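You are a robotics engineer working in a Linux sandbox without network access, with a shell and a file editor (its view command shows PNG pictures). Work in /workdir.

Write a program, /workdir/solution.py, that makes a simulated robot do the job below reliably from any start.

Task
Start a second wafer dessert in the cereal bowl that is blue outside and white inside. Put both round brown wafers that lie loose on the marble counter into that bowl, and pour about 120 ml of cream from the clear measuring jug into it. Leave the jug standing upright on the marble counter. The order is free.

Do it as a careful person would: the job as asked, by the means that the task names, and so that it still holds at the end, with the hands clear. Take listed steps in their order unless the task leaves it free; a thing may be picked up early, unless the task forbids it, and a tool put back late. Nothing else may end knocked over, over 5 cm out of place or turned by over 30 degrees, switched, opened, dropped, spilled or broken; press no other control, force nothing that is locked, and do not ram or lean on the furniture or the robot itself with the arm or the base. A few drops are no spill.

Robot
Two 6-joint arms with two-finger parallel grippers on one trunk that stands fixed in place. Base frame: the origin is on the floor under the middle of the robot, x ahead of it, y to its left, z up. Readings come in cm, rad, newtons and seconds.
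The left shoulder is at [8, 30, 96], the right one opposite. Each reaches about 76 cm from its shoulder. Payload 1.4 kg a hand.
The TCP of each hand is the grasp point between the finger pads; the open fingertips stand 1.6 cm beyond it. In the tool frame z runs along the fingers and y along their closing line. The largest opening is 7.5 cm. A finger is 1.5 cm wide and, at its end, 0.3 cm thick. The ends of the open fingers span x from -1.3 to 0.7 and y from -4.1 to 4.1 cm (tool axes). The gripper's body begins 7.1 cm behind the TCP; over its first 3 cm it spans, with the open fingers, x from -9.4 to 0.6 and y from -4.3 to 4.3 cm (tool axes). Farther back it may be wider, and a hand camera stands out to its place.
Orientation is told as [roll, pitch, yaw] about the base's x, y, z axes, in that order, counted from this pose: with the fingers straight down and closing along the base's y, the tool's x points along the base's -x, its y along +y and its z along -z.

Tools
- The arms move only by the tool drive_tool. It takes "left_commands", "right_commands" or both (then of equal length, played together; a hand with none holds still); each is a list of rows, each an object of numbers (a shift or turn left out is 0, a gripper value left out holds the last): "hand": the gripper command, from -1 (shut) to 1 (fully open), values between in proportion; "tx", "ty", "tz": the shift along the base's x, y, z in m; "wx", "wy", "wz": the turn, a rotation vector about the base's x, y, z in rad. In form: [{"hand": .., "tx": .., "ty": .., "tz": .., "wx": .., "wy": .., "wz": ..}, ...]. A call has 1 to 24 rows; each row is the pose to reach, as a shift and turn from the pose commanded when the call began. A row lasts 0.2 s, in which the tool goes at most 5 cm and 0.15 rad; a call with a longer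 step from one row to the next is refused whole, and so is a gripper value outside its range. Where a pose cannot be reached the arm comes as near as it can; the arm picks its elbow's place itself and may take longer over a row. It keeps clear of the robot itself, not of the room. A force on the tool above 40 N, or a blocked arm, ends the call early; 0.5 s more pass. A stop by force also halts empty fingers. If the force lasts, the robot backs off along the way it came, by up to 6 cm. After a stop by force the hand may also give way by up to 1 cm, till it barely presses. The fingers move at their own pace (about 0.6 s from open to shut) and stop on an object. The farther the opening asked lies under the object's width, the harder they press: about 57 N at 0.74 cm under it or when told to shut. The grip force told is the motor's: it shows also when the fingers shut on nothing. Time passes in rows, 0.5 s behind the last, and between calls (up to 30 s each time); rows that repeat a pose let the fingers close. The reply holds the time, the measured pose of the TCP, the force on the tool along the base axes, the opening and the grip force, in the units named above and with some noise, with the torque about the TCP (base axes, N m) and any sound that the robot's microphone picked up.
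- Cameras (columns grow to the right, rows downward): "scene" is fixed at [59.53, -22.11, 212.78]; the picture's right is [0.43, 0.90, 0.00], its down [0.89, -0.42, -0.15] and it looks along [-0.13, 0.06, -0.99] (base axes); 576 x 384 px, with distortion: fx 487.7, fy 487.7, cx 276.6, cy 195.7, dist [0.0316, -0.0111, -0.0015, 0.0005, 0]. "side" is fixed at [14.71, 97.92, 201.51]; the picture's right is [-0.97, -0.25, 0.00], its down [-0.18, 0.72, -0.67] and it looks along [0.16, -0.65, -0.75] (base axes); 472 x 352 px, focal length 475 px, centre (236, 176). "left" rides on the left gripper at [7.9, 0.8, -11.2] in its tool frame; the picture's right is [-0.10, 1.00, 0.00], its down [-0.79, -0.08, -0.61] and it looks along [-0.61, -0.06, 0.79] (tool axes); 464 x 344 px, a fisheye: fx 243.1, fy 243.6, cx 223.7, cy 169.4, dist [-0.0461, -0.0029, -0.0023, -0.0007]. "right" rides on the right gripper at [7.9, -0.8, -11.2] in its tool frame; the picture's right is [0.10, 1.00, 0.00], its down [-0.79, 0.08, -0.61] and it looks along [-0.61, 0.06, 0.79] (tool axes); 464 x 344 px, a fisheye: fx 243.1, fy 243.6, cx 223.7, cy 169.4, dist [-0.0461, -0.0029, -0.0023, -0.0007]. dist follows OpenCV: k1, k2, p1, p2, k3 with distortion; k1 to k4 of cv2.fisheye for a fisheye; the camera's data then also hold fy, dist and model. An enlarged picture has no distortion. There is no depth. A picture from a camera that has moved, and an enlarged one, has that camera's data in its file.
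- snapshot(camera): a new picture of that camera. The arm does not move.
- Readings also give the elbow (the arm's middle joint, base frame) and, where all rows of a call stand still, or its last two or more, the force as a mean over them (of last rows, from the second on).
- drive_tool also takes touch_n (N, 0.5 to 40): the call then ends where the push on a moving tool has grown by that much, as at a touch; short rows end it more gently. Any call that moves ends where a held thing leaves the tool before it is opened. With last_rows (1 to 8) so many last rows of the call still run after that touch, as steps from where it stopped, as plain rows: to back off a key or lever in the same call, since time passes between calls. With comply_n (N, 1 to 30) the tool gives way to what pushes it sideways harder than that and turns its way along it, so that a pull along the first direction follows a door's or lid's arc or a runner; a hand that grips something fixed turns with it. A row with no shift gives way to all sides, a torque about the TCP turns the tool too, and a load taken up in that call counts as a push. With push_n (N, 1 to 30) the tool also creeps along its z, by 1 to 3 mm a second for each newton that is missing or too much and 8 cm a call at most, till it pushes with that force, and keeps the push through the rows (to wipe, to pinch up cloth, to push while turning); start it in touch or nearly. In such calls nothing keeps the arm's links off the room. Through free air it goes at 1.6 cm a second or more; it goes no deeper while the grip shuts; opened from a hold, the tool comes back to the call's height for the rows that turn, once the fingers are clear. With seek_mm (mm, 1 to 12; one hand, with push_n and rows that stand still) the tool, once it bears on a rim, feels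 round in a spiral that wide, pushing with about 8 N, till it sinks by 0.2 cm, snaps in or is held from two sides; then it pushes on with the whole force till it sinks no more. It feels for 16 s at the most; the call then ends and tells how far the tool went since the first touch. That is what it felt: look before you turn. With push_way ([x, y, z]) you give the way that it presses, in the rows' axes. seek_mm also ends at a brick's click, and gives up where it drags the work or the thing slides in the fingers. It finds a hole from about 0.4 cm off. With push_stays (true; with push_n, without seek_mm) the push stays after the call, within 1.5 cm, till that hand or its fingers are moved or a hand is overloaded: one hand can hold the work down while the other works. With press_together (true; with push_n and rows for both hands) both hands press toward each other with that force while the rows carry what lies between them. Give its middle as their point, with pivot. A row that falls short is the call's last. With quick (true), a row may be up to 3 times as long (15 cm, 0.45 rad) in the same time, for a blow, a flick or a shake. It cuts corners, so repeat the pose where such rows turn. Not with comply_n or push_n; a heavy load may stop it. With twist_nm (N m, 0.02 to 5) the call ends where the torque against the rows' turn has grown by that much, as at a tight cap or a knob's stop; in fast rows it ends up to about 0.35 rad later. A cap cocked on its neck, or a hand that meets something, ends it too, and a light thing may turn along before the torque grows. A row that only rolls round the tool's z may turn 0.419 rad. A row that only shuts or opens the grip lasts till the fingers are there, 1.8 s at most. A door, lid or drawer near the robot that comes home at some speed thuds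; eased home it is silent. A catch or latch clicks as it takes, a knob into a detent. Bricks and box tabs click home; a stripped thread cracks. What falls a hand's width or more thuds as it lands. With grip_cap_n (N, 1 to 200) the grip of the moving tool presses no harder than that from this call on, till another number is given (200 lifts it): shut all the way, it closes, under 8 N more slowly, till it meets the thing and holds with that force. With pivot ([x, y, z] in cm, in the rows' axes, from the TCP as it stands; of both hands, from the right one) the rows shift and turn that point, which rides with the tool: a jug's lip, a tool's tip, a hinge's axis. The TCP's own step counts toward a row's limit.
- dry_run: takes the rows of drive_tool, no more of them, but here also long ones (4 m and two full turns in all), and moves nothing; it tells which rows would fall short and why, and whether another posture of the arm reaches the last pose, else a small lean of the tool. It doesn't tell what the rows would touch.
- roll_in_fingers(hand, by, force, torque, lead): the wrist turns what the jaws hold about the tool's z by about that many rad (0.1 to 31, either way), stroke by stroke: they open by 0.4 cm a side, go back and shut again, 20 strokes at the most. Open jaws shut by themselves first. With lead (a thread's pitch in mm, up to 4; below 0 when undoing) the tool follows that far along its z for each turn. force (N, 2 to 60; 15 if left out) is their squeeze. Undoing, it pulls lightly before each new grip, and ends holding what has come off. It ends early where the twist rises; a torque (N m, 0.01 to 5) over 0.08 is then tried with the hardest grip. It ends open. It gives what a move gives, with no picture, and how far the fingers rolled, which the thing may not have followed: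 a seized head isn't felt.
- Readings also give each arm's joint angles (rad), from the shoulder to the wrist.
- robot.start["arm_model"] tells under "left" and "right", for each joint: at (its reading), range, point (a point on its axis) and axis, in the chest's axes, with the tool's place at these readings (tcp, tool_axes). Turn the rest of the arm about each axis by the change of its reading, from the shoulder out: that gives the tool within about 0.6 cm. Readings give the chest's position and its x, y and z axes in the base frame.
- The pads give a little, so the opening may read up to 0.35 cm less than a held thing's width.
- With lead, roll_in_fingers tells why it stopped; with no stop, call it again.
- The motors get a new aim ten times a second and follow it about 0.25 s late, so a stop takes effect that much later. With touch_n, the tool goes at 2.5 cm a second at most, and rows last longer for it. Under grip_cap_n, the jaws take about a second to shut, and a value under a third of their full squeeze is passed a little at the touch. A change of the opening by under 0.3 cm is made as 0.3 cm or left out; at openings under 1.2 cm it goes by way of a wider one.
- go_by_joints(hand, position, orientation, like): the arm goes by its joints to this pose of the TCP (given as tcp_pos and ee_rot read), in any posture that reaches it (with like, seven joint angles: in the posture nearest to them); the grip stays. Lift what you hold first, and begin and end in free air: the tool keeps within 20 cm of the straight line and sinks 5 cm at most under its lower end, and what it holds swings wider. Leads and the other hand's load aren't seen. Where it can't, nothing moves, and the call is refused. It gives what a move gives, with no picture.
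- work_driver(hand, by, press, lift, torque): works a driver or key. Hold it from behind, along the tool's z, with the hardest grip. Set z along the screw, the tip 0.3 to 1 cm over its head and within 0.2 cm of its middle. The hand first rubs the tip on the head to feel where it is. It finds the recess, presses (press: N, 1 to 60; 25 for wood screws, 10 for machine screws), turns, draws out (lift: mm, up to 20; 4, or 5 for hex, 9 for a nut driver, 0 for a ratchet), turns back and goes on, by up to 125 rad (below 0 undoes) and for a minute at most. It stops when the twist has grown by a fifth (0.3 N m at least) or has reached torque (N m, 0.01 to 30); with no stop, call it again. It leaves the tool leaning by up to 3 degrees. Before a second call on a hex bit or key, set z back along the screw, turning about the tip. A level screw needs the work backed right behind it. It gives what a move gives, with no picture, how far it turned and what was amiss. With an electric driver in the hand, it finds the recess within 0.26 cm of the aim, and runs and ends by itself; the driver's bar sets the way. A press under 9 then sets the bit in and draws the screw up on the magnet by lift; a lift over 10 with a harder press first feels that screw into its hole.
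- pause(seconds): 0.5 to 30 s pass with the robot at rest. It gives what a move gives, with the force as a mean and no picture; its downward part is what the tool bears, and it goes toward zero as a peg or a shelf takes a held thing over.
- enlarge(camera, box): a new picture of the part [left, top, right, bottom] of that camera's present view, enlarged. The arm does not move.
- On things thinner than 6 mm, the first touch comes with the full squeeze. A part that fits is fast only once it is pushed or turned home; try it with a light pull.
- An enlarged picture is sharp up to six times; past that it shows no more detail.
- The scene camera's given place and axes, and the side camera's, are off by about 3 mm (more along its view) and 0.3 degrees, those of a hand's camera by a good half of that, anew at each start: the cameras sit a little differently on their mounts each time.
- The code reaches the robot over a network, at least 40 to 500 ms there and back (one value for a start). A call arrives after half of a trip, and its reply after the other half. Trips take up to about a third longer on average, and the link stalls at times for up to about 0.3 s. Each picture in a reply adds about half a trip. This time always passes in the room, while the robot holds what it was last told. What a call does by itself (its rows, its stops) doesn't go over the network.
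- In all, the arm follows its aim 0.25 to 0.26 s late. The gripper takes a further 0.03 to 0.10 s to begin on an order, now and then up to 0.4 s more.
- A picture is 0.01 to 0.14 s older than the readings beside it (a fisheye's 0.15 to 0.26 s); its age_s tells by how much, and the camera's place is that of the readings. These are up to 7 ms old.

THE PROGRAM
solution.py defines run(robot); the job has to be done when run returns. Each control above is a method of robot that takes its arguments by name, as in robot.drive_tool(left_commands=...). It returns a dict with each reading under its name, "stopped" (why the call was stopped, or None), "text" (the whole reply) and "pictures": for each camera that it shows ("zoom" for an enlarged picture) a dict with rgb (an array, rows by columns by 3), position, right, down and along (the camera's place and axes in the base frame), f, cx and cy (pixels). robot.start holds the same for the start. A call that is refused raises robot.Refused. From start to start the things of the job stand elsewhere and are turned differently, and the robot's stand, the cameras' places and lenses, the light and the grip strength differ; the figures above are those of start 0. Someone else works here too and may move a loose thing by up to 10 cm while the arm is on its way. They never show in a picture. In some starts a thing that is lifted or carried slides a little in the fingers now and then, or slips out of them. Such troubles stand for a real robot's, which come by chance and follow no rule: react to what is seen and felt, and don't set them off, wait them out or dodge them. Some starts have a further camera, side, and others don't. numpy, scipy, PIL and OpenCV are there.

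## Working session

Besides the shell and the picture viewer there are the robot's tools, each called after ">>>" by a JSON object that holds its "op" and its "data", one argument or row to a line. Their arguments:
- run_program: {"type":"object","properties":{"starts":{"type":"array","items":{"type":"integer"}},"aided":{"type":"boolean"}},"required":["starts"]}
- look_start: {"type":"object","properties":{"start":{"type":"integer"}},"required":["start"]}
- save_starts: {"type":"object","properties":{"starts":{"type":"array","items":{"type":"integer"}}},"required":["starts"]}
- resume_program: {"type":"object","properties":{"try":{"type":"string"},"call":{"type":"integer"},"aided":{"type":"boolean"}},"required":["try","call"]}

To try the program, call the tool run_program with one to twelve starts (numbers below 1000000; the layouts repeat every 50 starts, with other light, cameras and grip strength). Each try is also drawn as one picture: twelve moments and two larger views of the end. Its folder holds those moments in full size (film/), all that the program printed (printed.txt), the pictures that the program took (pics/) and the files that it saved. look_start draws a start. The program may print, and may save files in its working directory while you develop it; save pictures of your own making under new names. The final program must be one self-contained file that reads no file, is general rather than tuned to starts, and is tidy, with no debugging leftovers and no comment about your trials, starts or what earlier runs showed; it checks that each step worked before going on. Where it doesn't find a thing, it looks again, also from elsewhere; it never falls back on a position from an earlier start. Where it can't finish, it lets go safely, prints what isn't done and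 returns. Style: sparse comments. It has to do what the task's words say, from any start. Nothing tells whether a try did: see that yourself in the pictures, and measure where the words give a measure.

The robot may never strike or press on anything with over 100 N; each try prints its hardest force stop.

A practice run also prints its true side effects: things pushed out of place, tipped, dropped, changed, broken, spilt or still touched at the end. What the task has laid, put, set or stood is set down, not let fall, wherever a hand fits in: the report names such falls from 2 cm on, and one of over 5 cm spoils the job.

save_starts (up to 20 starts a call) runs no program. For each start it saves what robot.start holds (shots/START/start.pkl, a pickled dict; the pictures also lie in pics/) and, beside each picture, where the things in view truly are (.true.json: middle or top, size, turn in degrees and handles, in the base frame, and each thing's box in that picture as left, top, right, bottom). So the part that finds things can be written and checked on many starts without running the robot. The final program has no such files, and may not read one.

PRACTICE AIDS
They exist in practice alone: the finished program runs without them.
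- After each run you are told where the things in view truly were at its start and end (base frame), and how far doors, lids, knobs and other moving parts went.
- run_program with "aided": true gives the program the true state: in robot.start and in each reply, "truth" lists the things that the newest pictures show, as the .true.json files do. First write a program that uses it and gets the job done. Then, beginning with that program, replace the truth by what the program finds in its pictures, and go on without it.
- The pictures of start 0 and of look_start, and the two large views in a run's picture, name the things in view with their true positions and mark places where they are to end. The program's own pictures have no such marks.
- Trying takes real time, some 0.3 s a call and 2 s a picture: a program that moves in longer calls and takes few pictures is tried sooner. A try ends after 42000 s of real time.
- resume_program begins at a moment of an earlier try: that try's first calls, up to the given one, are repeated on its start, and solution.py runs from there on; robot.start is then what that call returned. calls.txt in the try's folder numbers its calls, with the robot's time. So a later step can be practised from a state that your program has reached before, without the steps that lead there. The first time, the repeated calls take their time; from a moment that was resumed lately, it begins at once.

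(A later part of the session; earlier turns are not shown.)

```bash
cd /workdir && cat src/b_things.py; cat dev/x4.py; ls runs
```

```text
# Shapes, as heights and radii over each thing's foot. The jug's x axis points to its handle.
BOWL_RIM = 6.8
BOWL_OUTSIDE = ([0, 0.8, 1.5, 2.5, 3.5, 4.5, 5.5, 6.5, 6.8], [3.4, 3.6, 4.6, 5.7, 6.4, 6.9, 7.2, 7.4, 7.45])
BOWL_INSIDE = ([0.75, 0.95, 1.5, 2.5, 3.13, 4.12, 5.5, 6.8], [3.0, 3.42, 4.15, 5.25, 5.75, 6.33, 6.85, 7.1])
JUG_RIM = 14.42
JUG_OUTSIDE = ([0, JUG_RIM], [5.02, 5.97])
JUG_INSIDE = ([0.35, JUG_RIM], [4.84, 5.77])
JUG_MARKS = np.array([2.0, 3.6, 5.13, 6.62, 8.04, 9.42, 10.74, 12.03])
JUG_LIP = np.array([-7.1, 0, JUG_RIM])
JUG_BAR = 9.45
WAFER = ([0.0, 0.15, 0.3, 0.45, 0.6, 0.7, 0.8], [1.42, 1.42, 1.33, 1.15, 0.88, 0.62, 0.0])
AROUND = np.linspace(-np.pi, np.pi, 72, endpoint=False)
PLACES = np.stack(np.meshgrid(np.arange(28, 82, 0.5), np.arange(-52, 48, 0.5), [COUNTER], indexing="ij"), -1)[:, :, 0]
STANDING = [2, 2, 1e-3, 1e-4, 1e-4, 1e-3]
FROM_HAND = [2, 2, 2, 0.07, 0.07, 1e-3]


def radius(shape, z):
    return np.interp(z, *shape)


def content(shape, level):
    z = np.linspace(shape[0][0], max(level, shape[0][0]), 60)
    return np.pi * np.mean(radius(shape, z) ** 2) * (z[-1] - z[0])


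def shell(shape):
    return np.vstack([ring(radius(shape, z), z, AROUND[::2]) for z in np.linspace(0, shape[0][-1], 14)])


def jug_rim(a):
    return ring(5.88 + 1.21 * np.exp(-(wrap(a - np.pi) / 0.31) ** 2), JUG_RIM, a)


BOWL_BODY = np.vstack([shell(BOWL_OUTSIDE), shell(BOWL_INSIDE)])
JUG_HANDLE = np.array([(x, y, z) for y in (-0.7, 0.7) for x, z in
                       [(9.45, z) for z in np.arange(3.5, 13)] + [(x, 13.4) for x in np.arange(6, 10)]])
JUG_BODY = np.vstack([shell(JUG_OUTSIDE), jug_rim(AROUND), JUG_HANDLE])


def facing(eye, half):
    return bearing(eye) + np.linspace(-half, half, 30)


def bowl_from_above(eye):
    return [circle(7.33, BOWL_RIM, AROUND, "blue", "rise", 0.06)]


def bowl_from_aside(eye):
    z, near = np.arange(1, 6.6, 0.25), facing(eye, 1.3)
    return [circle(7.3, BOWL_RIM, near, "blue", "rise", 0.1),
            circle(7.3, BOWL_RIM, near + np.pi, "colour", "change", 0.1),
            flanks(radius(BOWL_OUTSIDE, z), z, eye, "blue", "fall", 0.1)]


def jug_from_above(eye):
    a = np.r_[AROUND, np.pi + np.linspace(-0.5, 0.5, 24)]
    along = unit(jug_rim(a + 0.01) - jug_rim(a))
    return [Edge(jug_rim(a), along, ring(1, 0, a), "light", "valley", 0.06)]


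def jug_top(eye):
    z, rim = np.linspace(5, 14, 16), jug_from_above(eye)[0]
    return [Edge(rim.points, rim.along, rim.outward, "light", "line", 0.06),
            flanks(radius(JUG_OUTSIDE, z), z, eye, "colour", "change", 0.1)]


def wafer_outline(eye):
    z, near = np.linspace(0.05, 0.78, 25), facing(eye, 1.4)
    return [circle(1.42, 0.05, near, "blue", "rise", 0.15), flanks(radius(WAFER, z), z, eye, "blue", "rise", 0.15)]


def at_places(view, image, points):
    pixels = view.project(PLACES.reshape(-1, 1, 3) + points)
    return (sample(image.astype(np.float32), pixels) * view.shows(pixels)).mean(-1).reshape(PLACES.shape[:2])


def edge_at_places(view, edge):
    points = PLACES.reshape(-1, 1, 3) + edge.points
    pixels = view.project(points)
    normals = unit(view.project(points + 0.05 * edge.outward) - pixels)
    return edge.response(view, pixels, normals, 1.0).mean(-1).reshape(PLACES.shape[:2])


def peaks(score, least, most=3):
    score = ndimage.gaussian_filter(score, 0.5)
    top = (score == ndimage.maximum_filter(score, 7)) & (score > least)
    return PLACES[top][np.argsort(-score[top])[:most]]


def tints(view):
    """The picture's log colours against those of the marble."""
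    colour = view.layer("colour", 0.3)
    pixels = view.project(PLACES[30:70:2, ::2].reshape(-1, 3))
    return (colour - np.median(sample(colour, pixels[view.shows(pixels)][None])[0], 0)).transpose(2, 0, 1)


def bowl_candidates(view):
    r, g, b = tints(view)
    white = (np.abs(r - b) < 0.35) & (g > -0.5)
    inside = np.vstack([ring(k, BOWL_RIM, AROUND[::4]) for k in (2.5, 4.5, 6.3)])
    return peaks(edge_at_places(view, bowl_from_above(None)[0]) * at_places(view, white, inside) ** 2, 0.2)


def jug_candidates(view):
    return peaks(edge_at_places(view, circle(5.88, JUG_RIM, AROUND, "light", "valley", 0.05)), 0.15)


def wafer_candidates(view):
    r, g, b = tints(view)
    brown = np.minimum(r - g, g - b) > 0.14
    inside = np.vstack([ring(k, 0.4, AROUND[::9]) for k in (0.4, 0.9)])
    beside = np.vstack([ring(k, 0.4, AROUND[::4]) for k in (2.3, 3.0)])
    return peaks(at_places(view, brown, inside) - 2 * at_places(view, r - b > 0.3, beside), 0.4, 6)


def on_jug(places, outward, *look):
    """An edge on the jug's wall, from azimuths in degrees, heights, and outward ways as (round, up)."""
    (a, z), (sideways, upward) = np.transpose(places), np.transpose(outward)
    tangent = ring(1, 0, rad(a) + np.pi / 2)
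    return Edge(ring(radius(JUG_OUTSIDE, z), z, rad(a)), upward[:, None] * tangent + sideways[:, None] * UP,
                sideways[:, None] * tangent + upward[:, None] * UP, *look)


def jug_scale():
    """The red marks, their numbers, and the ends of both."""
    marks, numbers, ends = [], [], []
    for i, z in enumerate(JUG_MARKS):
        marks += [((a, z), (0, 1)) for a in np.arange(-109, -94 if i % 2 else -101, 2.5)]
        if i % 2:
            numbers += [((a, z), (0, 1)) for a in np.linspace(-88.5, -79, 5)]
            ends += [((-67 if i == 7 else -77, z + dz), (1, 0)) for dz in np.linspace(-0.12, 0.12, 5)]
        else:
            ends += [((-100.7, z), (1, 0))] * 2
    return [on_jug(*zip(*marks), "red", "ridge", 0.04, 0.05), on_jug(*zip(*numbers), "red", "ridge", 0.04, 0.28),
            on_jug(*zip(*ends), "red", "fall", 0.04, 0.2)]


def jug_from_aside(eye):
    z, low = np.linspace(3, 13.5, 10), np.linspace(0.5, 2.2, 8)
    return jug_scale() + [circle(4.85, 0.35, facing(eye, 1.1), "light", "fall", 0.1),
                          flanks(radius(JUG_INSIDE, low), low, eye, "colour", "change", 0.1),
                          flanks(radius(JUG_OUTSIDE, z), z, eye, "colour", "change", 0.2)]


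def jug_in_hand(eye):
    z = np.linspace(0.5, 9.5, 16)
    return jug_scale() + [circle(5.0, 0.03, facing(eye, 1.1), "colour", "change", 0.1),
                          flanks(radius(JUG_OUTSIDE, z), z, eye, "colour", "change", 0.1)]


def cavity():
    z = np.arange(0.4, JUG_RIM, 0.1)
    r, a = np.sqrt((np.arange(400) + 0.5) / 400), np.arange(400) * 2.39996
    wall = radius(JUG_INSIDE, z)[:, None]
    return ring(wall * r, z[:, None], a + 7 * z[:, None]).reshape(-1, 3), np.repeat(np.pi * wall ** 2 * 0.1 / 400, 400)


JUG_CELLS, JUG_CELL_SIZES = cavity()


def cream_volume(up, height):
    """What the jug holds under the plane at height along up, in the jug's frame."""
    return JUG_CELL_SIZES @ np.clip((height - JUG_CELLS @ up) / 0.2 + 0.5, 0, 1)


def cream_height(up, volume):
    heights = JUG_CELLS @ up
    order = np.argsort(heights)
    return np.interp(volume, np.cumsum(JUG_CELL_SIZES[order]), heights[order])


def shore(up, height):
    """Points where that plane meets the jug's wall and floor, and how they move as it rises."""
    a = np.linspace(0, 2 * np.pi, 1440, endpoint=False)
    rising = ring(0.066, 1, a)
    points = ring(4.817, 0, a)
    points += rising * ((height - points @ up) / (rising @ up))[:, None]
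    dry = points[:, 2] < JUG_INSIDE[0][0]
    points[dry] = ring(JUG_INSIDE[1][0], JUG_INSIDE[0][0], a[dry])
    rising[dry] = up * [1, 1, 0]
    rising /= (rising @ up)[:, None]
    points += rising * (height - points @ up)[:, None]
    run = np.r_[0, np.cumsum(norm(np.diff(points, axis=0), axis=1))]
    even = np.searchsorted(run, np.linspace(0, run[-1], 150, endpoint=False))
    return points[even], rising[even]


def gauge(view, jug, up, volume, span, lean):
    """The cream's surface within span and lean of the given one: its normal, the volume, and how well it shows."""
    points, rising = shore(up, cream_height(up, volume))
    along = unit(np.roll(points, 1, 0) - np.roll(points, -1, 0))
    low = points[:, 2] < 8.5
    edge = Edge(points[low], along[low], rising[low], "colour", "change", 0.08)
    middle = edge.points.mean(0)
    rises = np.arange(-1, 1, 0.04 / (span + 9 * lean + 0.3)) * (span + 9 * lean + 0.3)
    pixels = view.project(jug(edge.points[:, None] + rises[:, None] * edge.outward[:, None]))
    response = edge.response(view, pixels, edge.in_view(view, jug)[1][:, None], max(1.2, 0.07 * view.scale(jug(middle))))
    response -= ndimage.uniform_filter1d(response, 25, axis=1)
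    side, grid = unit(np.cross(up, [0, 1, 0])), np.arange(-lean, lean + 1e-6, 0.01)
    leans = (grid[:, None, None] * side + grid[:, None] * np.cross(up, side)).reshape(-1, 3)
    lifts = np.arange(-span, span + 1e-6, 0.04)
    at = (lifts[:, None, None] - leans @ (edge.points - middle).T - rises[0]) / 0.04
    score = sample(response, np.stack(np.broadcast_arrays(at, np.arange(len(edge.points))), -1)).mean(-1)
    best = np.unravel_index(score.argmax(), score.shape)[0]
    weight = np.maximum(score - 0.8 * score.max(), 1e-9) * (np.abs(lifts - lifts[best]) < 0.25)[:, None]
    middle = middle + np.average(lifts, weights=weight.sum(1)) * up
    up = unit(up + np.average(leans, axis=0, weights=weight.sum(0)))
    return up, cream_volume(up, middle @ up), score.max()


def standing_volume(view, jug):
    """The cream in the upright jug, seen from well above its surface."""
    top = min(jug.inverse()(view.eye)[2] - 1.5, 8.0)
    return gauge(view, jug, UP, content(JUG_INSIDE, (top + 1) / 2), (top - 1) / 2, 0.02)[1:]


def bowl_level(view, bowl):
    """The height of the cream's outermost edge on the bowl's wall, and how well it shows."""
    levels, a = np.arange(0.8, 5.2, 0.02), np.linspace(0, 2 * np.pi, 120, endpoint=False)[:, None]
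    pixels, outer = (view.project(bowl(ring(radius(BOWL_INSIDE, levels) + more, levels, a))) for more in (0, 0.05))
    response = Edge(None, None, None, "light", "fall", 0.05).response(view, pixels, unit(outer - pixels), 1.2)
    score = ndimage.gaussian_filter1d(response.mean(0), 2.0)
    score -= np.median(score)
    i = np.flatnonzero((score == ndimage.maximum_filter1d(score, 15)) & (score >= 0.7 * score.max()))[-1]
    return levels[i], score[i]


def brown_in_bowl(view, bowl):
    """The places in the bowl, 0.2 cm apart, that wafers cover."""
    cells = np.stack(np.meshgrid(*[np.arange(-6.4, 6.5, 0.2)] * 2, [1.5]), -1).reshape(-1, 3)
    cells = cells[gap(cells, [0, 0]) < 6.4]
    blue = sample(view.layer("blue"), view.project(bowl(cells))[None])[0]
    return cells[blue < np.median(blue) - 0.2]


def fit_bowl(view, place):
    bowl, (rim,) = fit(view, bowl_from_above, Pose(place), STANDING, search=2.0)
    across = sample(view.layer("blue", 0.3), view.project(bowl(ring(np.arange(6.8, 8.2, 0.05), BOWL_RIM, AROUND[:, None]))))
    blue = np.mean(across.max(1) - np.maximum(across[:, 0], np.minimum(across[:, -1], 0.3)) > 0.08)
    return bowl, min(rim, 2 * blue)


def fit_jug(view, place):
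    place = fit(view, lambda eye: [circle(5.88, JUG_RIM, AROUND, "light", "valley", 0.06)], Pose(place), STANDING, 2.0)[0].p
    rim = jug_from_above(None)[0]
    turned = [Pose(place, about_z(a)) for a in AROUND]
    scores = [rim.response(view, *(part[None] for part in rim.in_view(view, pose)), 2.0).sum() for pose in turned]
    jug = turned[np.argmax(scores)]
    jug, (share,) = refine(view, jug_from_above, jug, STANDING[:5] + [0.06], jug, (0.4, 0.3, 0.2, 0.15))
    return jug, share


def tipped(azimuth, tilt):
    return about_z(azimuth + np.pi) @ turn([0, -tilt, 0])


def brimming_tilt(volume):
    """The tilt at which the jug holds just that much."""
    tilts = rad(np.arange(88, 10, -4))
    return np.interp(volume, [cream_volume(up, JUG_LIP @ up) for up in (tipped(0, a)[2] for a in tilts)], tilts)
def bare(robot, layout):
    import pickle
    st = pickle.load(open(f"/workdir/shots/{layout}/start.pkl", "rb"))
    now = dict(robot.start)
    class R:
        start = st; Refused = robot.Refused
        def __getattr__(s, n): return getattr(robot, n)
    rig = Rig(R()); rig.state.update(now)
    for a in rig.arms.values(): a.aimed = a.pose
    return rig
def run(robot):
    rig = bare(robot, 7); arm = rig.arms["left"]
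    arm.aimed = arm.pose.moved([-0.21, -0.13, -1.0], [0.018, 0.037, 0.01])
    def show(tag):
        q = arm.chain.solve([arm.aimed])[0][0]; q0 = arm.chain.solve([arm.pose])[0][0]
        note(tag, arm.pose.p, arm.lead, "dq", np.round(q - q0, 3).tolist().__repr__(), "q", arm.joints, "F", arm.read("ft_force"), arm.read("ft_torque"))
    show("start")
    p0 = arm.pose
    a0 = arm.aimed
    def attempt(tag, poses, **k):
        t0 = rig.state["clock"]
        try:
            arm.command(poses, **k); show(tag + f" ok {len(poses)} rows {rig.state['clock']-t0:.1f}s"); return True
        except Trouble as t:
            show(tag + f" BLOCK {rig.state['clock']-t0:.1f}s " + str(t)[25:60]); return False
    def down():
        for _ in range(3): arm.glide(p0, step=1.0)
        arm.glide(p0.moved(-0.5*UP)); show("down")
    rot = np.array([-0.12, -0.19, -0.03])
    top = a0.moved([0.9, -0.9, 11], rot)
    for k in range(20):
        if not attempt("press", [arm.aimed.moved(-0.7 * UP)]): break
    down()
    # slow lift without any turn of the command
    for k in range(18):
        if not attempt("slowup", [arm.aimed.moved(0.6 * UP)]): break
        if arm.pose.p[2] > 104: break
    down()
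    # slow turn of the command alone
    for k in range(16):
        if not attempt("turnup", [arm.aimed.moved(0.2 * UP, rot / 8)]): break
        if arm.pose.p[2] > 104: break
003_start0
004_start0
005_start2
006_start2
007_start2
008_start2
009_start2
010_start2
011_start0
011_start6
012_start0
013_start0
013_start6
014_start0
014_start1
014_start2
014_start4
015_start1
016_start2
017_start1
017_start16
017_start4
017_start7
018_start7
019_start7
020_start7
```

```bash
cd /workdir && grep -n "TEXT\|PRINT\| go \|bar \|pour plans" runs/017_start7/log.txt | cut -c1-330 | sed -n 1,60p
```

```text
56:#60 t91 pour plans [[4.15 left 60.00 -162.93 8.00] [4.68 left 65.00 -162.93 4.00] [3.22 left 70.00 -162.93 0.00] [-inf right 20.00 -52.93 0.00] [-inf right 20.00 -42.93 0.00] [3.17 right 105.00 -42.93 0.00]]
75:#80 t126 pour plans [[4.80 left 60.00 -169.27 8.00] [5.31 left 65.00 -169.27 4.00] [4.36 left 70.00 -169.27 0.00] [-inf right 20.00 -139.27 0.00] [-inf right 20.00 -139.27 0.00] [2.82 right 105.00 -129.27 0.00]]
95:#102 t162 pour plans [[5.87 left 60.00 -161.70 4.00] [7.59 left 65.00 -171.70 0.00] [6.42 left 70.00 -171.70 0.00] [-inf right 20.00 -131.70 0.00] [-inf right 20.00 -131.70 0.00] [3.31 right 105.00 -121.70 0.00]]
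103:#114 t182 bar 0.96 54.0 offset [-1.73  0.26  1.76] sag [-2.03  3.04  0.  ]
108:#118 t185 go [-0.6   0.49 -2.07] [2.19 4.43 0.66] 0.96 [[ 0.39 -0.62  1.08] [-0.02 -0.04 -0.  ]]
109:#119 t187 go [-0.32  0.27 -2.01] [2.09 3.84 0.69] 0.96 [[ 0.71 -0.89  3.09] [-0.06 -0.11 -0.02]]
111:#120 t188 go [-0.3   0.17 -1.69] [2.08 2.68 0.14] 0.96 [[ 1.02 -1.06  4.78] [-0.1  -0.16 -0.02]]
113:#121 t189 go [ 0.16 -0.15 -0.87] [0.61 0.74 0.29] 0.96 [[ 0.86 -0.91  5.65] [-0.11 -0.17 -0.03]]
115:#122 t190 go [ 0.19 -0.15 -0.71] [0.34 0.53 0.18] 0.96 [[ 0.67 -0.76  6.36] [-0.11 -0.18 -0.03]]
116:#123 t191 TEXT 1 stopped stops so far: 1 | stopped in row 1 (left hand): the arm was blocked; the commanded pose is now the measured one
120:#125 t194 go [-0.43  0.08 -1.88] [1.6  2.75 0.51] 0.96 [[ 0.43 -0.08  1.88] [-0.03 -0.05 -0.01]]
123:#127 t195 go [ 0.3  -0.16 -1.27] [ 0.77  1.   -0.57] 0.96 [[0.14 0.09 3.14] [-0.04 -0.07  0.  ]]
128:#130 t202 PRINT A step failed: the left hand was stopped (stopped in row 1 (left hand): the arm was blocked; the commanded pose is now the measured one).
134:#135 t208 pour plans [[5.89 left 60.00 -160.57 4.00] [7.96 left 65.00 -170.57 0.00] [6.42 left 70.00 -170.57 0.00] [-inf right 20.00 -130.57 0.00] [-inf right 20.00 -130.57 0.00] [3.31 right 105.00 -120.57 0.00]]
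142:#148 t230 bar 0.97 54.2 offset [-1.83  0.29  1.88] sag [-2.1   3.36  0.  ]
147:#152 t233 go [-0.31  0.29 -2.09] [1.73 3.5  0.37] 0.96 [[-0.6   0.15 -0.84] [0.03 0.05 0.  ]]
148:#153 t235 go [-0.38  0.34 -2.17] [2.17 3.16 0.35] 0.96 [[-0.22 -0.19  1.33] [-0.01 -0.01 -0.  ]]
150:#154 t236 go [-0.49  0.26 -1.71] [2.41 3.47 0.29] 0.96 [[ 0.27 -0.45  3.04] [-0.05 -0.07 -0.01]]
152:#155 t237 go [ 0.08 -0.02 -0.6 ] [0.55 1.07 0.12] 0.96 [[ 0.2  -0.43  3.64] [-0.06 -0.08 -0.01]]
154:#156 t238 go [ 0.21 -0.25 -0.4 ] [-0.02  0.23  0.24] 0.96 [[-0.01 -0.19  4.04] [-0.06 -0.09 -0.01]]
157:#158 t241 go [ 0.19 -0.08 -0.6 ] [ 1.   -0.58 -0.86] 0.96 [[-0.2  -0.11  4.64] [-0.08 -0.08 -0.  ]]
159:#159 t243 go [-0.19 -0.19 -0.05] [ 1.45 -0.8  -0.56] 0.96 [[-0.01  0.08  4.69] [-0.11 -0.06  0.01]]
161:#160 t245 go [ 0.03 -0.02  0.71] [-0.01 -1.17 -0.65] 0.96 [[-0.04  0.1   3.97] [-0.11 -0.04  0.02]]
163:#161 t248 go [-0.04 -0.19  1.81] [-0.99 -1.55 -0.4 ] 0.96 [[-0.    0.29  2.16] [-0.09 -0.02  0.02]]
165:#162 t248 go [ 0.03 -0.09  0.27] [ 0.18 -0.26 -0.06] 0.96 [[-0.03  0.38  1.88] [-0.09 -0.01  0.03]]
170:#166 t253 go [ 0.12 -0.53 -1.91] [1.36 1.3  0.98] 0.97 [[-0.15  0.91  3.79] [-0.12 -0.03  0.01]]
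171:#167 t256 TEXT 9 stopped stops so far: 2 | stopped in row 9 (left hand): the arm was blocked; the commanded pose is now the measured one
174:#168 t258 go [-0.01  0.16 -1.09] [-0.01  1.75 -2.14] 0.97 [[ 0.01 -0.16  1.09] [ 0.   -0.03  0.04]]
176:#169 t260 go [ 0.01  0.03 -0.12] [ 0.68  0.01 -0.91] 0.97 [[-0.   -0.19  1.21] [-0.01 -0.03  0.05]]
179:#171 t262 go [-0.08 -0.47 -1.79] [0.53 1.67 0.46] 0.97 [[0.08 0.28 3.  ] [-0.02 -0.06  0.04]]
181:#172 t264 go [ 0.09 -0.02 -0.04] [-0.36  1.38  0.26] 0.97 [[-0.01  0.31  3.05] [-0.01 -0.08  0.04]]
183:#173 t267 go [-0.38  0.55  0.67] [-0.29  1.57  0.38] 0.97 [[ 0.37 -0.24  2.38] [-0.01 -0.11  0.03]]
185:#174 t269 go [0.   0.04 0.62] [-0.18  1.13  0.52] 0.97 [[ 0.37 -0.29  1.76] [-0.   -0.13  0.03]]
187:#175 t270 go [0.14 0.05 0.04] [-0.26  0.4  -0.1 ] 0.97 [[ 0.23 -0.33  1.73] [ 0.   -0.14  0.03]]
190:#177 t272 go [-0.11  0.16 -1.05] [ 0.96  1.23 -0.15] 0.97 [[ 0.33 -0.49  2.78] [-0.02 -0.16  0.03]]
196:#181 t281 PRINT A step failed: the left hand was stopped (stopped in row 9 (left hand): the arm was blocked; the commanded pose is now the measured one).
202:#186 t288 pour plans [[5.89 left 60.00 -160.14 4.00] [7.96 left 65.00 -170.14 0.00] [6.42 left 70.00 -170.14 0.00] [-inf right 20.00 -140.14 0.00] [-inf right 20.00 -130.14 0.00] [3.31 right 105.00 -130.14 0.00]]
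210:#199 t310 bar 0.97 54.3 offset [-1.8   0.3   1.83] sag [-2.14  3.19  0.  ]
215:#203 t313 go [-0.42  0.34 -2.1 ] [1.84 3.88 0.32] 0.96 [[-0.61 -0.27 -1.65] [ 0.07 -0.03  0.03]]
217:#204 t314 go [-0.52  0.4  -1.91] [2.29 4.01 0.38] 0.96 [[-0.09 -0.66  0.26] [ 0.03 -0.1   0.02]]
219:#205 t316 go [-0.33  0.15 -1.52] [ 1.98  2.5  -0.21] 0.96 [[ 0.24 -0.81  1.79] [-0.   -0.14  0.02]]
221:#206 t317 go [ 0.19 -0.23 -0.32] [ 0.35  0.38 -0.25] 0.96 [[ 0.05 -0.58  2.11] [-0.01 -0.15  0.02]]
224:#208 t319 go [ 0.12 -0.09 -1.76] [ 1.24  0.07 -1.22] 0.96 [[-0.08 -0.49  3.86] [-0.03 -0.15  0.04]]
226:#209 t322 go [ 0.17 -0.34  0.03] [-0.12 -2.1  -0.26] 0.96 [[-0.25 -0.15  3.83] [-0.03 -0.11  0.05]]
228:#210 t324 go [-0.15 -0.06  0.52] [ 0.05 -1.9  -0.29] 0.96 [[-0.09 -0.09  3.31] [-0.03 -0.08  0.05]]
230:#211 t326 go [-0.03 -0.07  2.02] [-1.18 -3.05 -0.5 ] 0.96 [[-0.07 -0.02  1.29] [-0.02 -0.02  0.06]]
232:#212 t328 go [-0.1  -0.18  0.36] [-0.4  -0.53  0.  ] 0.96 [[0.04 0.16 0.93] [-0.01 -0.01  0.06]]
237:#216 t332 go [ 0.13 -0.44 -2.02] [1.33 0.96 1.46] 0.96 [[-0.09  0.6   2.95] [-0.03 -0.03  0.03]]
239:#217 t334 go [0.31 0.05 0.05] [0.12 0.18 1.8 ] 0.96 [[-0.4   0.55  2.9 ] [-0.03 -0.04  0.  ]]
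241:#218 t336 go [ 0.18  0.03 -0.22] [0.47 1.25 1.48] 0.96 [[-0.57  0.52  3.11] [-0.04 -0.06 -0.02]]
243:#219 t339 go [ 0.37 -0.05 -0.32] [0.12 0.86 1.39] 0.96 [[-0.94  0.57  3.43] [-0.04 -0.07 -0.05]]
247:#221 t341 go [ 0.23 -0.05  0.07] [-0.11  0.28  0.37] 0.96 [[-1.17  0.62  3.36] [-0.04 -0.08 -0.05]]
253:#224 t343 go [ 0.04 -0.05  0.13] [0.1  0.14 0.52] 0.96 [[-1.21  0.67  3.23] [-0.04 -0.08 -0.06]]
258:#227 t345 TEXT 3 stopped stops so far: 3 | stopped in row 3 (left hand): the arm was blocked; the commanded pose is now the measured one
261:#228 t347 go [-0.39  0.14 -2.17] [ 0.81  3.71 -1.22] 0.96 [[ 0.39 -0.14  2.17] [-0.01 -0.06  0.02]]
263:#229 t349 go [ 0.18  0.43 -0.73] [ 0.95  0.85 -0.4 ] 0.96 [[ 0.2  -0.58  2.9 ] [-0.03 -0.08  0.03]]
265:#230 t351 go [-0.2  -0.05  0.36] [ 0.03 -0.13 -1.34] 0.96 [[ 0.41 -0.53  2.55] [-0.03 -0.08  0.05]]
267:#231 t353 go [ 0.01 -0.09  0.23] [-0.28 -0.27 -0.48] 0.96 [[ 0.4  -0.43  2.32] [-0.03 -0.07  0.06]]
270:#233 t355 go [-0.11 -0.41 -1.86] [1.17 1.81 0.6 ] 0.96 [[ 0.51 -0.03  4.18] [-0.05 -0.1   0.05]]
271:#234 t358 TEXT 8 stopped stops so far: 4 | stopped in row 8 (left hand): the arm was blocked; the commanded pose is now the measured one
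```

```bash
cd /workdir && for r in 017_start1 017_start4 017_start16; do echo == $r; grep -n "left the tool\|leaves\|isn't held\|shut \|miss \|low \| plan \|TRUE wafer" runs/$r/log.txt | cut -c1-260 | head -50; done
```

```text
== 017_start1
1:#1 t2       TRUE wafer [49.20 8.60 90.40] yaw 92.00 tilt 0
2:#1 t2       TRUE wafer [46.80 -11.40 90.40] yaw -87.00 tilt 0
10:#7 t7 plan [[4.82 left -40.00 45.00] [5.69 right 0.00 20.00]]
14:#19 t28 miss -0.31 -0.14 -0.02
16:#24 t33 miss -0.18 -0.08 0.01
17:#25 t36       TRUE wafer [46.80 -11.10 90.40] yaw -85.00 tilt 0
18:#25 t36 shut 2.76 4.3
19:#26 t38       TRUE wafer [45.60 -11.30 92.50] yaw -85.00 tilt 2
20:#27 t41       TRUE wafer [57.30 -5.70 98.80] yaw -99.00 tilt 30
22:#29 t43       TRUE wafer [57.80 -6.00 100.10] yaw -98.00 tilt 31
23:#30 t44 TEXT 2 stopped stopped in row 2 (right hand): the held thing left the tool; the commanded pose is now the measured one
24:#30 t44       TRUE wafer [56.70 -8.30 91.30] yaw -5.00 tilt 171
25:#31 t46       TRUE wafer [49.20 8.60 90.40] yaw 92.00 tilt 0
26:#32 t47 PRINT A step failed: the right hand was stopped (stopped in row 2 (right hand): the held thing left the tool; the commanded pose is now the measured one).
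32:#36 t52 plan [[6.42 left -40.00 20.00] [6.16 right 30.00 35.00]]
36:#46 t69 miss -0.30 0.20 -0.29
38:#51 t74 miss -0.01 -0.10 -0.18
40:#55 t78 miss -0.13 -0.07 -0.19
42:#60 t83 miss -0.07 -0.03 -0.13
43:#61 t87 shut 2.66 6.5
44:#62 t88       TRUE wafer [48.30 9.20 91.20] yaw 92.00 tilt 1
45:#63 t92       TRUE wafer [58.20 -5.00 97.30] yaw 99.00 tilt 25
47:#65 t93       TRUE wafer [58.10 -5.50 98.90] yaw 99.00 tilt 29
49:#67 t96       TRUE wafer [60.80 -7.40 95.60] yaw 97.00 tilt 30
50:#68 t97       TRUE wafer [60.80 -7.60 94.50] yaw 97.00 tilt 29
51:#68 t97       TRUE wafer [56.70 -8.30 91.30] yaw -5.00 tilt 171
52:#69 t98       TRUE wafer [60.80 -7.50 91.60] yaw 99.00 tilt 16
53:#70 t100 low [-0.03  0.01 -0.69] 2.62 [ 1.98 -1.15  1.65] 54.21
54:#71 t101       TRUE wafer [60.20 -7.40 91.20] yaw 102.00 tilt 0
157:#153 t203       TRUE wafer [56.70 -8.20 91.20] yaw -1.00 tilt 173
160:#154 t203       TRUE wafer [60.30 -7.10 91.20] yaw 100.00 tilt 0
167:#158 t207       TRUE wafer [56.50 -8.20 91.30] yaw 8.00 tilt 167
169:#159 t207       TRUE wafer [56.40 -8.20 91.30] yaw 7.00 tilt 163
174:#161 t209       TRUE wafer [56.80 -7.70 91.80] yaw 12.00 tilt 173
175:#162 t209       TRUE wafer [56.80 -7.50 91.80] yaw 11.00 tilt 176
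178:#163 t209       TRUE wafer [56.70 -6.70 91.90] yaw 11.00 tilt 176
181:#164 t211       TRUE wafer [56.40 -5.80 91.90] yaw 9.00 tilt 178
182:#165 t211       TRUE wafer [60.30 -7.10 91.20] yaw 100.00 tilt 0
185:#166 t211       TRUE wafer [56.20 -5.40 92.00] yaw 9.00 tilt 179
188:#167 t212       TRUE wafer [56.00 -4.80 92.10] yaw 9.00 tilt 179
191:#169 t212       TRUE wafer [55.90 -4.40 92.10] yaw 9.00 tilt 180
194:#170 t214       TRUE wafer [55.80 -4.10 92.20] yaw 11.00 tilt 179
200:#173 t216       TRUE wafer [56.10 -3.90 92.30] yaw 14.00 tilt 180
213:#182 t222       TRUE wafer [56.20 -3.60 92.60] yaw 14.00 tilt 180
215:#183 t222       TRUE wafer [60.30 -7.10 91.20] yaw 100.00 tilt 0
220:#185 t223       TRUE wafer [56.00 -3.30 92.60] yaw 14.00 tilt 179
225:#188 t226       TRUE wafer [60.30 -7.10 92.90] yaw 100.00 tilt 0
== 017_start4
1:#1 t2       TRUE wafer [57.20 23.70 90.40] yaw 112.00 tilt 0
2:#1 t2       TRUE wafer [54.40 3.50 90.40] yaw -171.00 tilt 0
10:#7 t8 plan [[6.33 left -30.00 25.00]]
14:#18 t24 miss -0.02 -0.00 -0.06
15:#19 t28 TEXT 3 stopped stopped in row 3 (left hand): the held thing left the tool; the commanded pose is now the measured one
16:#19 t28       TRUE wafer [57.80 23.70 90.40] yaw 109.00 tilt 0
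17:#21 t32 PRINT A step failed: the left hand was stopped (stopped in row 3 (left hand): the held thing left the tool; the commanded pose is now the measured one).
23:#25 t36 plan [[6.05 left -40.00 30.00] [-inf right 30.00 35.00]]
27:#33 t52 miss -0.08 0.10 0.06
28:#34 t55 shut 2.69 6.5
29:#35 t57       TRUE wafer [53.30 4.10 91.40] yaw -171.00 tilt 1
30:#36 t60       TRUE wafer [65.40 10.50 101.40] yaw -145.00 tilt 23
32:#38 t62       TRUE wafer [65.90 10.80 98.20] yaw -145.00 tilt 19
33:#39 t63       TRUE wafer [66.00 11.00 98.50] yaw -145.00 tilt 19
35:#42 t66       TRUE wafer [68.40 10.30 94.30] yaw -145.00 tilt 20
36:#43 t67       TRUE wafer [68.80 10.20 94.00] yaw -145.00 tilt 20
37:#44 t69       TRUE wafer [57.80 23.70 90.40] yaw 109.00 tilt 0
38:#44 t69       TRUE wafer [69.10 10.10 91.50] yaw -146.00 tilt 13
39:#45 t70 low [ 0.28 -0.09 -0.3 ] 2.69 [ 2.21 -0.59  1.43] 49.24
40:#46 t72       TRUE wafer [68.70 10.20 91.20] yaw -144.00 tilt 0
46:#51 t79 plan [[5.13 left -30.00 25.00]]
50:#63 t97 miss -0.10 -0.04 -0.15
52:#68 t102 miss -0.16 0.06 -0.12
53:#69 t105 shut 2.71 6.7
54:#70 t106       TRUE wafer [56.40 24.00 91.50] yaw 109.00 tilt 1
55:#71 t110       TRUE wafer [65.20 10.40 100.70] yaw 120.00 tilt 25
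57:#73 t111       TRUE wafer [65.70 10.70 98.60] yaw 121.00 tilt 23
59:#75 t114       TRUE wafer [68.60 10.50 94.00] yaw 121.00 tilt 23
60:#76 t115       TRUE wafer [69.20 10.40 92.00] yaw 123.00 tilt 1
61:#77 t116 low [ 0.26  0.02 -0.17] 2.71 [ 2.21 -0.59  1.85] 49.19
181:#169 t231       TRUE wafer [69.40 10.40 92.20] yaw 102.00 tilt 25
182:#169 t231       TRUE wafer [67.50 10.80 92.10] yaw -155.00 tilt 11
183:#170 t231       TRUE wafer [69.50 10.40 92.30] yaw 102.00 tilt 16
184:#170 t231       TRUE wafer [67.20 11.00 92.20] yaw -156.00 tilt 13
187:#171 t231       TRUE wafer [69.70 10.30 92.30] yaw 110.00 tilt 1
188:#171 t231       TRUE wafer [66.70 11.60 92.20] yaw -157.00 tilt 2
191:#172 t233       TRUE wafer [67.00 12.30 92.30] yaw -158.00 tilt 2
194:#174 t233       TRUE wafer [67.20 12.50 92.40] yaw -158.00 tilt 0
197:#175 t235       TRUE wafer [67.40 12.80 92.50] yaw -158.00 tilt 1
200:#177 t235       TRUE wafer [70.00 10.20 92.50] yaw 112.00 tilt 0
203:#178 t237       TRUE wafer [67.80 12.90 92.50] yaw -158.00 tilt 1
208:#181 t238       TRUE wafer [69.70 10.60 92.60] yaw 112.00 tilt 0
209:#181 t238       TRUE wafer [68.10 13.00 92.60] yaw -158.00 tilt 1
213:#183 t238       TRUE wafer [69.70 10.70 92.70] yaw 113.00 tilt 2
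220:#187 t242       TRUE wafer [69.60 11.00 92.80] yaw 108.00 tilt 1
221:#187 t242       TRUE wafer [68.30 13.50 92.80] yaw -161.00 tilt 1
226:#190 t244       TRUE wafer [69.60 11.30 92.90] yaw 103.00 tilt 1
227:#190 t244       TRUE wafer [68.50 13.90 92.90] yaw -163.00 tilt 1
== 017_start16
1:#1 t2       TRUE wafer [63.10 21.90 90.40] yaw -151.00 tilt 0
2:#1 t2       TRUE wafer [52.10 -6.50 90.40] yaw 48.00 tilt 0
10:#7 t8 plan [[-1.56 left -60.00 40.00] [-0.01 right 10.00 25.00]]
14:#17 t27 miss -0.08 -0.01 -0.22
16:#22 t32 miss -0.03 0.17 -0.16
18:#27 t38 miss -0.23 -0.01 -0.16
20:#32 t43 miss -0.34 -0.25 -0.16
21:#33 t47       TRUE wafer [51.20 -6.30 90.40] yaw 32.00 tilt 0
22:#33 t47 shut 0.00 34.9
23:#34 t49       TRUE wafer [50.20 -6.30 90.40] yaw 28.00 tilt 0
24:#36 t52 PRINT A step failed: the wafer isn't held.
30:#40 t57 plan [[-1.21 left -20.00 35.00]]
34:#51 t75 miss 0.01 -0.08 -0.03
35:#52 t79       TRUE wafer [63.40 22.30 90.40] yaw -152.00 tilt 0
36:#52 t79 shut 2.67 7.1
37:#53 t81       TRUE wafer [61.80 22.30 91.10] yaw -153.00 tilt 2
38:#54 t84       TRUE wafer [66.90 0.30 101.40] yaw -158.00 tilt 31
40:#56 t86       TRUE wafer [66.60 0.00 99.30] yaw -157.00 tilt 29
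42:#58 t88       TRUE wafer [69.60 -1.50 95.20] yaw -158.00 tilt 28
43:#59 t90       TRUE wafer [69.70 -1.50 95.60] yaw -158.00 tilt 28
44:#59 t90       TRUE wafer [50.20 -6.30 90.40] yaw 28.00 tilt 0
45:#60 t91       TRUE wafer [69.70 -1.50 94.20] yaw -158.00 tilt 28
46:#61 t92 TEXT 1 stopped stopped in row 1 (left hand): the held thing left the tool; the commanded pose is now the measured one
47:#61 t92       TRUE wafer [69.60 -0.50 91.20] yaw -149.00 tilt 0
48:#65 t102 PRINT A step failed: the left hand was stopped (stopped in row 1 (left hand): the held thing left the tool; the commanded pose is now the measured one).
54:#69 t106 plan [[-1.59 left -50.00 35.00] [-0.36 right 30.00 20.00]]
58:#80 t126 miss -0.06 -0.02 -0.36
60:#85 t131 miss 0.21 0.05 -0.41
62:#90 t136 miss -0.26 0.05 -0.40
64:#95 t141 miss 0.19 0.10 -0.44
65:#96 t144       TRUE wafer [50.30 -6.60 90.40] yaw 25.00 tilt 0
66:#96 t144 shut 2.48 3.6
67:#97 t146       TRUE wafer [49.30 -6.70 91.30] yaw 25.00 tilt 2
68:#98 t149       TRUE wafer [63.50 -3.00 100.70] yaw 24.00 tilt 32
70:#100 t150       TRUE wafer [63.60 -2.90 98.40] yaw 24.00 tilt 30
71:#101 t152       TRUE wafer [63.50 -2.90 98.70] yaw 24.00 tilt 31
73:#103 t154       TRUE wafer [66.40 -1.60 95.90] yaw 24.00 tilt 30
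74:#104 t156       TRUE wafer [69.60 -0.50 91.20] yaw -149.00 tilt 0
75:#104 t156       TRUE wafer [66.60 -1.40 93.30] yaw 23.00 tilt 30
76:#105 t157 low [ 0.19  0.12 -0.49] 2.48 [-1.46 -0.85  3.75] 54.60
77:#106 t159       TRUE wafer [66.80 -1.30 91.20] yaw 27.00 tilt 0
244:#232 t305       TRUE wafer [69.40 -0.40 93.10] yaw -144.00 tilt 0
245:#232 t305       TRUE wafer [66.70 -1.20 93.10] yaw 27.00 tilt 1
```

```bash
cd /workdir; for r in runs/01[1-7]*; do echo == $r; grep "left the tool\|isn't held\|shut \| plan \|slipped" $r/log.txt 2>/dev/null | grep -v PRINT | cut -c1-160 | head -12; done; ls runs/017_start1
```

```text
== runs/011_start0
== runs/011_start6
== runs/012_start0
== runs/013_start0
== runs/013_start6
== runs/014_start0
== runs/014_start1
== runs/014_start2
== runs/014_start4
== runs/015_start1
== runs/016_start2
== runs/017_start1
#7 t7 plan [[4.82 left -40.00 45.00] [5.69 right 0.00 20.00]]
#25 t36 shut 2.76 4.3
#30 t44 TEXT 2 stopped stopped in row 2 (right hand): the held thing left the tool; the commanded pose is now the measured one
#36 t52 plan [[6.42 left -40.00 20.00] [6.16 right 30.00 35.00]]
#61 t87 shut 2.66 6.5
== runs/017_start16
#7 t8 plan [[-1.56 left -60.00 40.00] [-0.01 right 10.00 25.00]]
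#33 t47 shut 0.00 34.9
#40 t57 plan [[-1.21 left -20.00 35.00]]
#52 t79 shut 2.67 7.1
#61 t92 TEXT 1 stopped stopped in row 1 (left hand): the held thing left the tool; the commanded pose is now the measured one
#69 t106 plan [[-1.59 left -50.00 35.00] [-0.36 right 30.00 20.00]]
#96 t144 shut 2.48 3.6
== runs/017_start4
#7 t8 plan [[6.33 left -30.00 25.00]]
#19 t28 TEXT 3 stopped stopped in row 3 (left hand): the held thing left the tool; the commanded pose is now the measured one
#25 t36 plan [[6.05 left -40.00 30.00] [-inf right 30.00 35.00]]
#34 t55 shut 2.69 6.5
#51 t79 plan [[5.13 left -30.00 25.00]]
#69 t105 shut 2.71 6.7
== runs/017_start7
#7 t8 plan [[5.56 left -50.00 25.00] [-inf right 20.00 35.00]]
#17 t28 shut 2.64 7.0
#33 t51 plan [[4.71 left -10.00 20.00]]
#44 t69 shut 2.81 3.1
calls.txt
film
film.png
log.txt
pics
printed.txt
solution.py
```

```bash
cd /workdir && for r in runs/01[1-6]*; do echo == $r; grep -h "left the tool\|isn't held\|shut \| plan \|slipped\|miss " $r/printed.txt 2>/dev/null | cut -c1-160 | head -14; done; cat runs/017_start4/printed.txt | head -30; sed -n 1,25p runs/017_start4/calls.txt | cut -c1-200; ls runs/017_start4/pics | head -30
```

```text
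== runs/011_start0
== runs/011_start6
#7 t9 plan [[3.70 left -60.00 30.00] [-inf right 20.00 40.00]]
#18 t27 shut 2.55 8.2
#33 t51 plan [[3.98 left -20.00 25.00] [-inf right -90.00 10.00]]
#45 t70 shut 0.00 27.1
a wafer isn't held
#51 t78 plan [[3.98 left -20.00 25.00] [-inf right -90.00 10.00]]
#63 t96 STOPPED stopped in row 1 (left hand): the held thing left the tool; the commanded pose is now the measured one
#63 t96 shut 0.00 24.2
a wafer isn't held
#70 t105 plan [[3.98 left -10.00 25.00] [-inf right -90.00 10.00]]
#82 t123 shut 0.96 0.1
a wafer isn't held
== runs/012_start0
#7 t8 plan [[7.19 left -20.00 25.00] [6.86 right 30.00 20.00]]
#17 t24 miss -0.30 0.15
#21 t27 miss -0.01 0.20
#22 t31 shut 2.60 6.5
#37 t53 plan [[6.01 left -10.00 20.00] [-inf right -90.00 10.00]]
#48 t68 miss -0.64 0.12
#53 t72 miss -0.10 -0.06
#54 t76 shut 2.18 5.2
== runs/013_start0
#7 t8 plan [[7.19 left -20.00 25.00] [6.86 right 30.00 20.00]]
#16 t23 miss -0.55 0.30
#21 t28 miss 0.03 0.24
#22 t31 shut 2.59 6.4
#37 t54 plan [[6.01 left -10.00 20.00] [-inf right -90.00 10.00]]
#45 t66 miss -0.52 0.14
#48 t69 miss -0.15 -0.00
#49 t72 shut 2.52 8.0
== runs/013_start6
#7 t9 plan [[4.46 left -50.00 25.00] [-inf right 20.00 35.00]]
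#16 t24 miss -0.23 0.25
#17 t27 shut 2.63 5.5
#31 t50 plan [[3.42 left 0.00 20.00] [-inf right -90.00 10.00]]
#39 t63 miss 0.09 -0.01
#40 t67 shut 2.66 6.2
== runs/014_start0
#7 t8 plan [[7.45 left -20.00 25.00] [7.68 right 30.00 20.00]]
#18 t26 miss -0.28 0.02
#22 t30 miss -0.02 -0.01
#23 t34 shut 2.64 6.8
#39 t56 plan [[7.55 left -10.00 20.00]]
#50 t72 miss -0.62 0.01
#55 t76 miss -0.14 0.07
#56 t79 shut 2.51 7.3
== runs/014_start1
#7 t8 plan [[5.11 left -40.00 45.00] [6.31 right 0.00 20.00]]
#18 t27 miss -0.25 0.17
#19 t32 shut 0.00 0.1
Trying again, as the wafer isn't held.
#43 t58 plan [[7.76 left -40.00 20.00] [6.83 right 30.00 35.00]]
#52 t74 miss -0.42 0.17
#57 t79 miss 0.10 0.23
#58 t82 shut 2.69 4.5
#76 t106 plan [[5.32 left -80.00 40.00] [6.30 right 10.00 20.00]]
#94 t138 plan [[3.10 left -90.00 48.00]]
#105 t157 miss -2.14 0.13
#110 t162 miss -2.83 0.22
#115 t168 miss -2.26 0.31
#116 t173 shut 0.00 0.0
== runs/014_start2
#7 t6 plan [[8.84 left -50.00 15.00] [4.16 right 60.00 48.00]]
#15 t18 miss 0.04 -0.13
#16 t20 shut 2.68 8.8
#30 t39 plan [[7.45 left -10.00 25.00] [7.78 right 20.00 15.00]]
#39 t53 miss -0.16 0.08
#40 t58 shut 0.00 2.3
Trying again, as the wafer isn't held.
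#47 t67 plan [[7.76 left -70.00 20.00] [7.78 right 0.00 15.00]]
#57 t81 miss -0.37 0.06
#61 t85 miss -0.22 -0.27
#62 t88 shut 2.18 4.9
== runs/014_start4
#7 t8 plan [[6.79 left -30.00 25.00]]
#16 t23 miss -0.23 -0.11
#17 t26 shut 2.56 7.6
#18 t30 STOPPED stopped in row 5 (left hand): the held thing left the tool; the commanded pose is now the measured one
Trying again, as the wafer isn't held.
#24 t36 plan [[6.79 left -40.00 25.00]]
#34 t51 miss -0.25 -0.02
#39 t56 miss -0.16 -0.27
#40 t59 shut 2.58 7.1
#55 t81 plan [[5.26 left -30.00 30.00] [-inf right 10.00 40.00]]
#64 t97 miss 0.06 0.01
#65 t100 shut 2.63 5.5
== runs/015_start1
== runs/016_start2
A step failed: the left hand was stopped (stopped in row 3 (left hand): the held thing left the tool; the commanded pose is now the measured one).
1 1.7 s drive_tool
2 3.4 s drive_tool
3 5.8 s drive_tool
4 8.1 s drive_tool
5 8.3 s snapshot
6 9.4 s enlarge
7 10.4 s enlarge
8 15.9 s drive_tool
9 16.1 s enlarge
10 18.2 s drive_tool
11 19.1 s drive_tool
12 20.0 s drive_tool
13 20.2 s enlarge
14 21.2 s drive_tool
15 22.1 s drive_tool
16 23.1 s drive_tool
17 24.4 s drive_tool
18 24.6 s enlarge
19 28.2 s drive_tool
20 30.3 s drive_tool
21 31.7 s drive_tool
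22 35.6 s drive_tool
23 35.9 s snapshot
24 36.9 s enlarge
25 37.7 s enlarge
000_left.json
000_left.png
000_right.json
000_right.png
000_scene.json
000_scene.png
000_side.json
000_side.png
006_scene.json
006_scene.png
007_zoom.json
007_zoom.png
008_zoom.json
008_zoom.png
011_zoom.json
011_zoom.png
015_zoom.json
015_zoom.png
021_zoom.json
021_zoom.png
028_scene.json
028_scene.png
029_zoom.json
029_zoom.png
030_zoom.json
030_zoom.png
033_zoom.json
033_zoom.png
035_zoom.json
035_zoom.png
```

```bash
cd /workdir && cat dev/sheet.py; python3 dev/sheet.py 3 464 runs/017_start4/pics/021_zoom.png runs/017_start4/pics/015_zoom.png runs/017_start4/pics/011_zoom.png $(ls runs/017_start4/pics/*zoom.png | sed -n 8,10p); sed -n 10,30p runs/017_start4/log.txt | cut -c1-200
```

```text
import sys,cv2,glob,numpy as np
# usage: sheet.py cols cellw files...
cols=int(sys.argv[1]); cw=int(sys.argv[2]); fs=sys.argv[3:]
ims=[]
for f in fs:
    i=cv2.imread(f); k=cw/i.shape[1]
    i=cv2.resize(i,None,fx=k,fy=k,interpolation=cv2.INTER_CUBIC if k>1 else cv2.INTER_AREA)
    cv2.putText(i,f.split('/')[-1][:-4],(3,14),0,0.5,(0,0,255),1); ims.append(i)
ch=max(i.shape[0] for i in ims); rows=-(-len(ims)//cols)
c=np.zeros((ch*rows,cw*cols,3),np.uint8)
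for k,i in enumerate(ims): c[k//cols*ch:k//cols*ch+i.shape[0],k%cols*cw:k%cols*cw+min(cw,i.shape[1])]=i[:,:cw]
cv2.imwrite('/workdir/dev/m1.png',c)
#7 t8 plan [[6.33 left -30.00 25.00]]
#9 t16 sight wafer_outline [57.52 23.55 89.85] [ 0.52  0.05 -0.15] [ 1.07 -1.66  0.  ] [1. 1.]
#13 t20 sight wafer_outline [57.35 23.52 89.84] [-0.18 -0.03 -0.  ] [ 0.15 -0.03  0.  ] [1. 1.]
#18 t24 sight wafer_outline [57.39 23.5  89.82] [ 0.04 -0.01 -0.03] [-0.22 -0.11 -0.  ] [1. 1.]
#18 t24 miss -0.02 -0.00 -0.06
#19 t28 TEXT 3 stopped stopped in row 3 (left hand): the held thing left the tool; the commanded pose is now the measured one
#19 t28       TRUE wafer [57.80 23.70 90.40] yaw 109.00 tilt 0
#21 t32 PRINT A step failed: the left hand was stopped (stopped in row 3 (left hand): the held thing left the tool; the commanded pose is now the measured one).
#24 t36 locate scene fit_bowl [66.56 10.28 90.  ] -0.00 1.00
#24 t36 calm 5.18 0.15
#25 t36 locate scene fit_jug [ 57.54 -18.36  90.  ] 158.74 0.99
#25 t36 survey [[57.5 23.5 90. ] [54.5  3.5 90. ]] 0.00
#25 t36 state 0 0.00 
#25 t36 plan [[6.05 left -40.00 30.00] [-inf right 30.00 35.00]]
#27 t45 sight wafer_outline [54.46  3.61 90.  ] [-0.04  0.11 -0.  ] [ 1.19  0.25 -0.  ] [1. 1.]
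#29 t48 sight wafer_outline [54.44  3.49 90.02] [-0.01 -0.12  0.02] [-0.25 -0.84 -0.  ] [1. 1.]
#33 t52 sight wafer_outline [54.53  3.56 90.03] [0.08 0.07 0.02] [-0.58 -0.29 -0.  ] [1. 1.]
#33 t52 miss -0.08 0.10 0.06
#34 t55 shut 2.69 6.5
#35 t57       TRUE wafer [53.30 4.10 91.40] yaw -171.00 tilt 1
#36 t60       TRUE wafer [65.40 10.50 101.40] yaw -145.00 tilt 23
```

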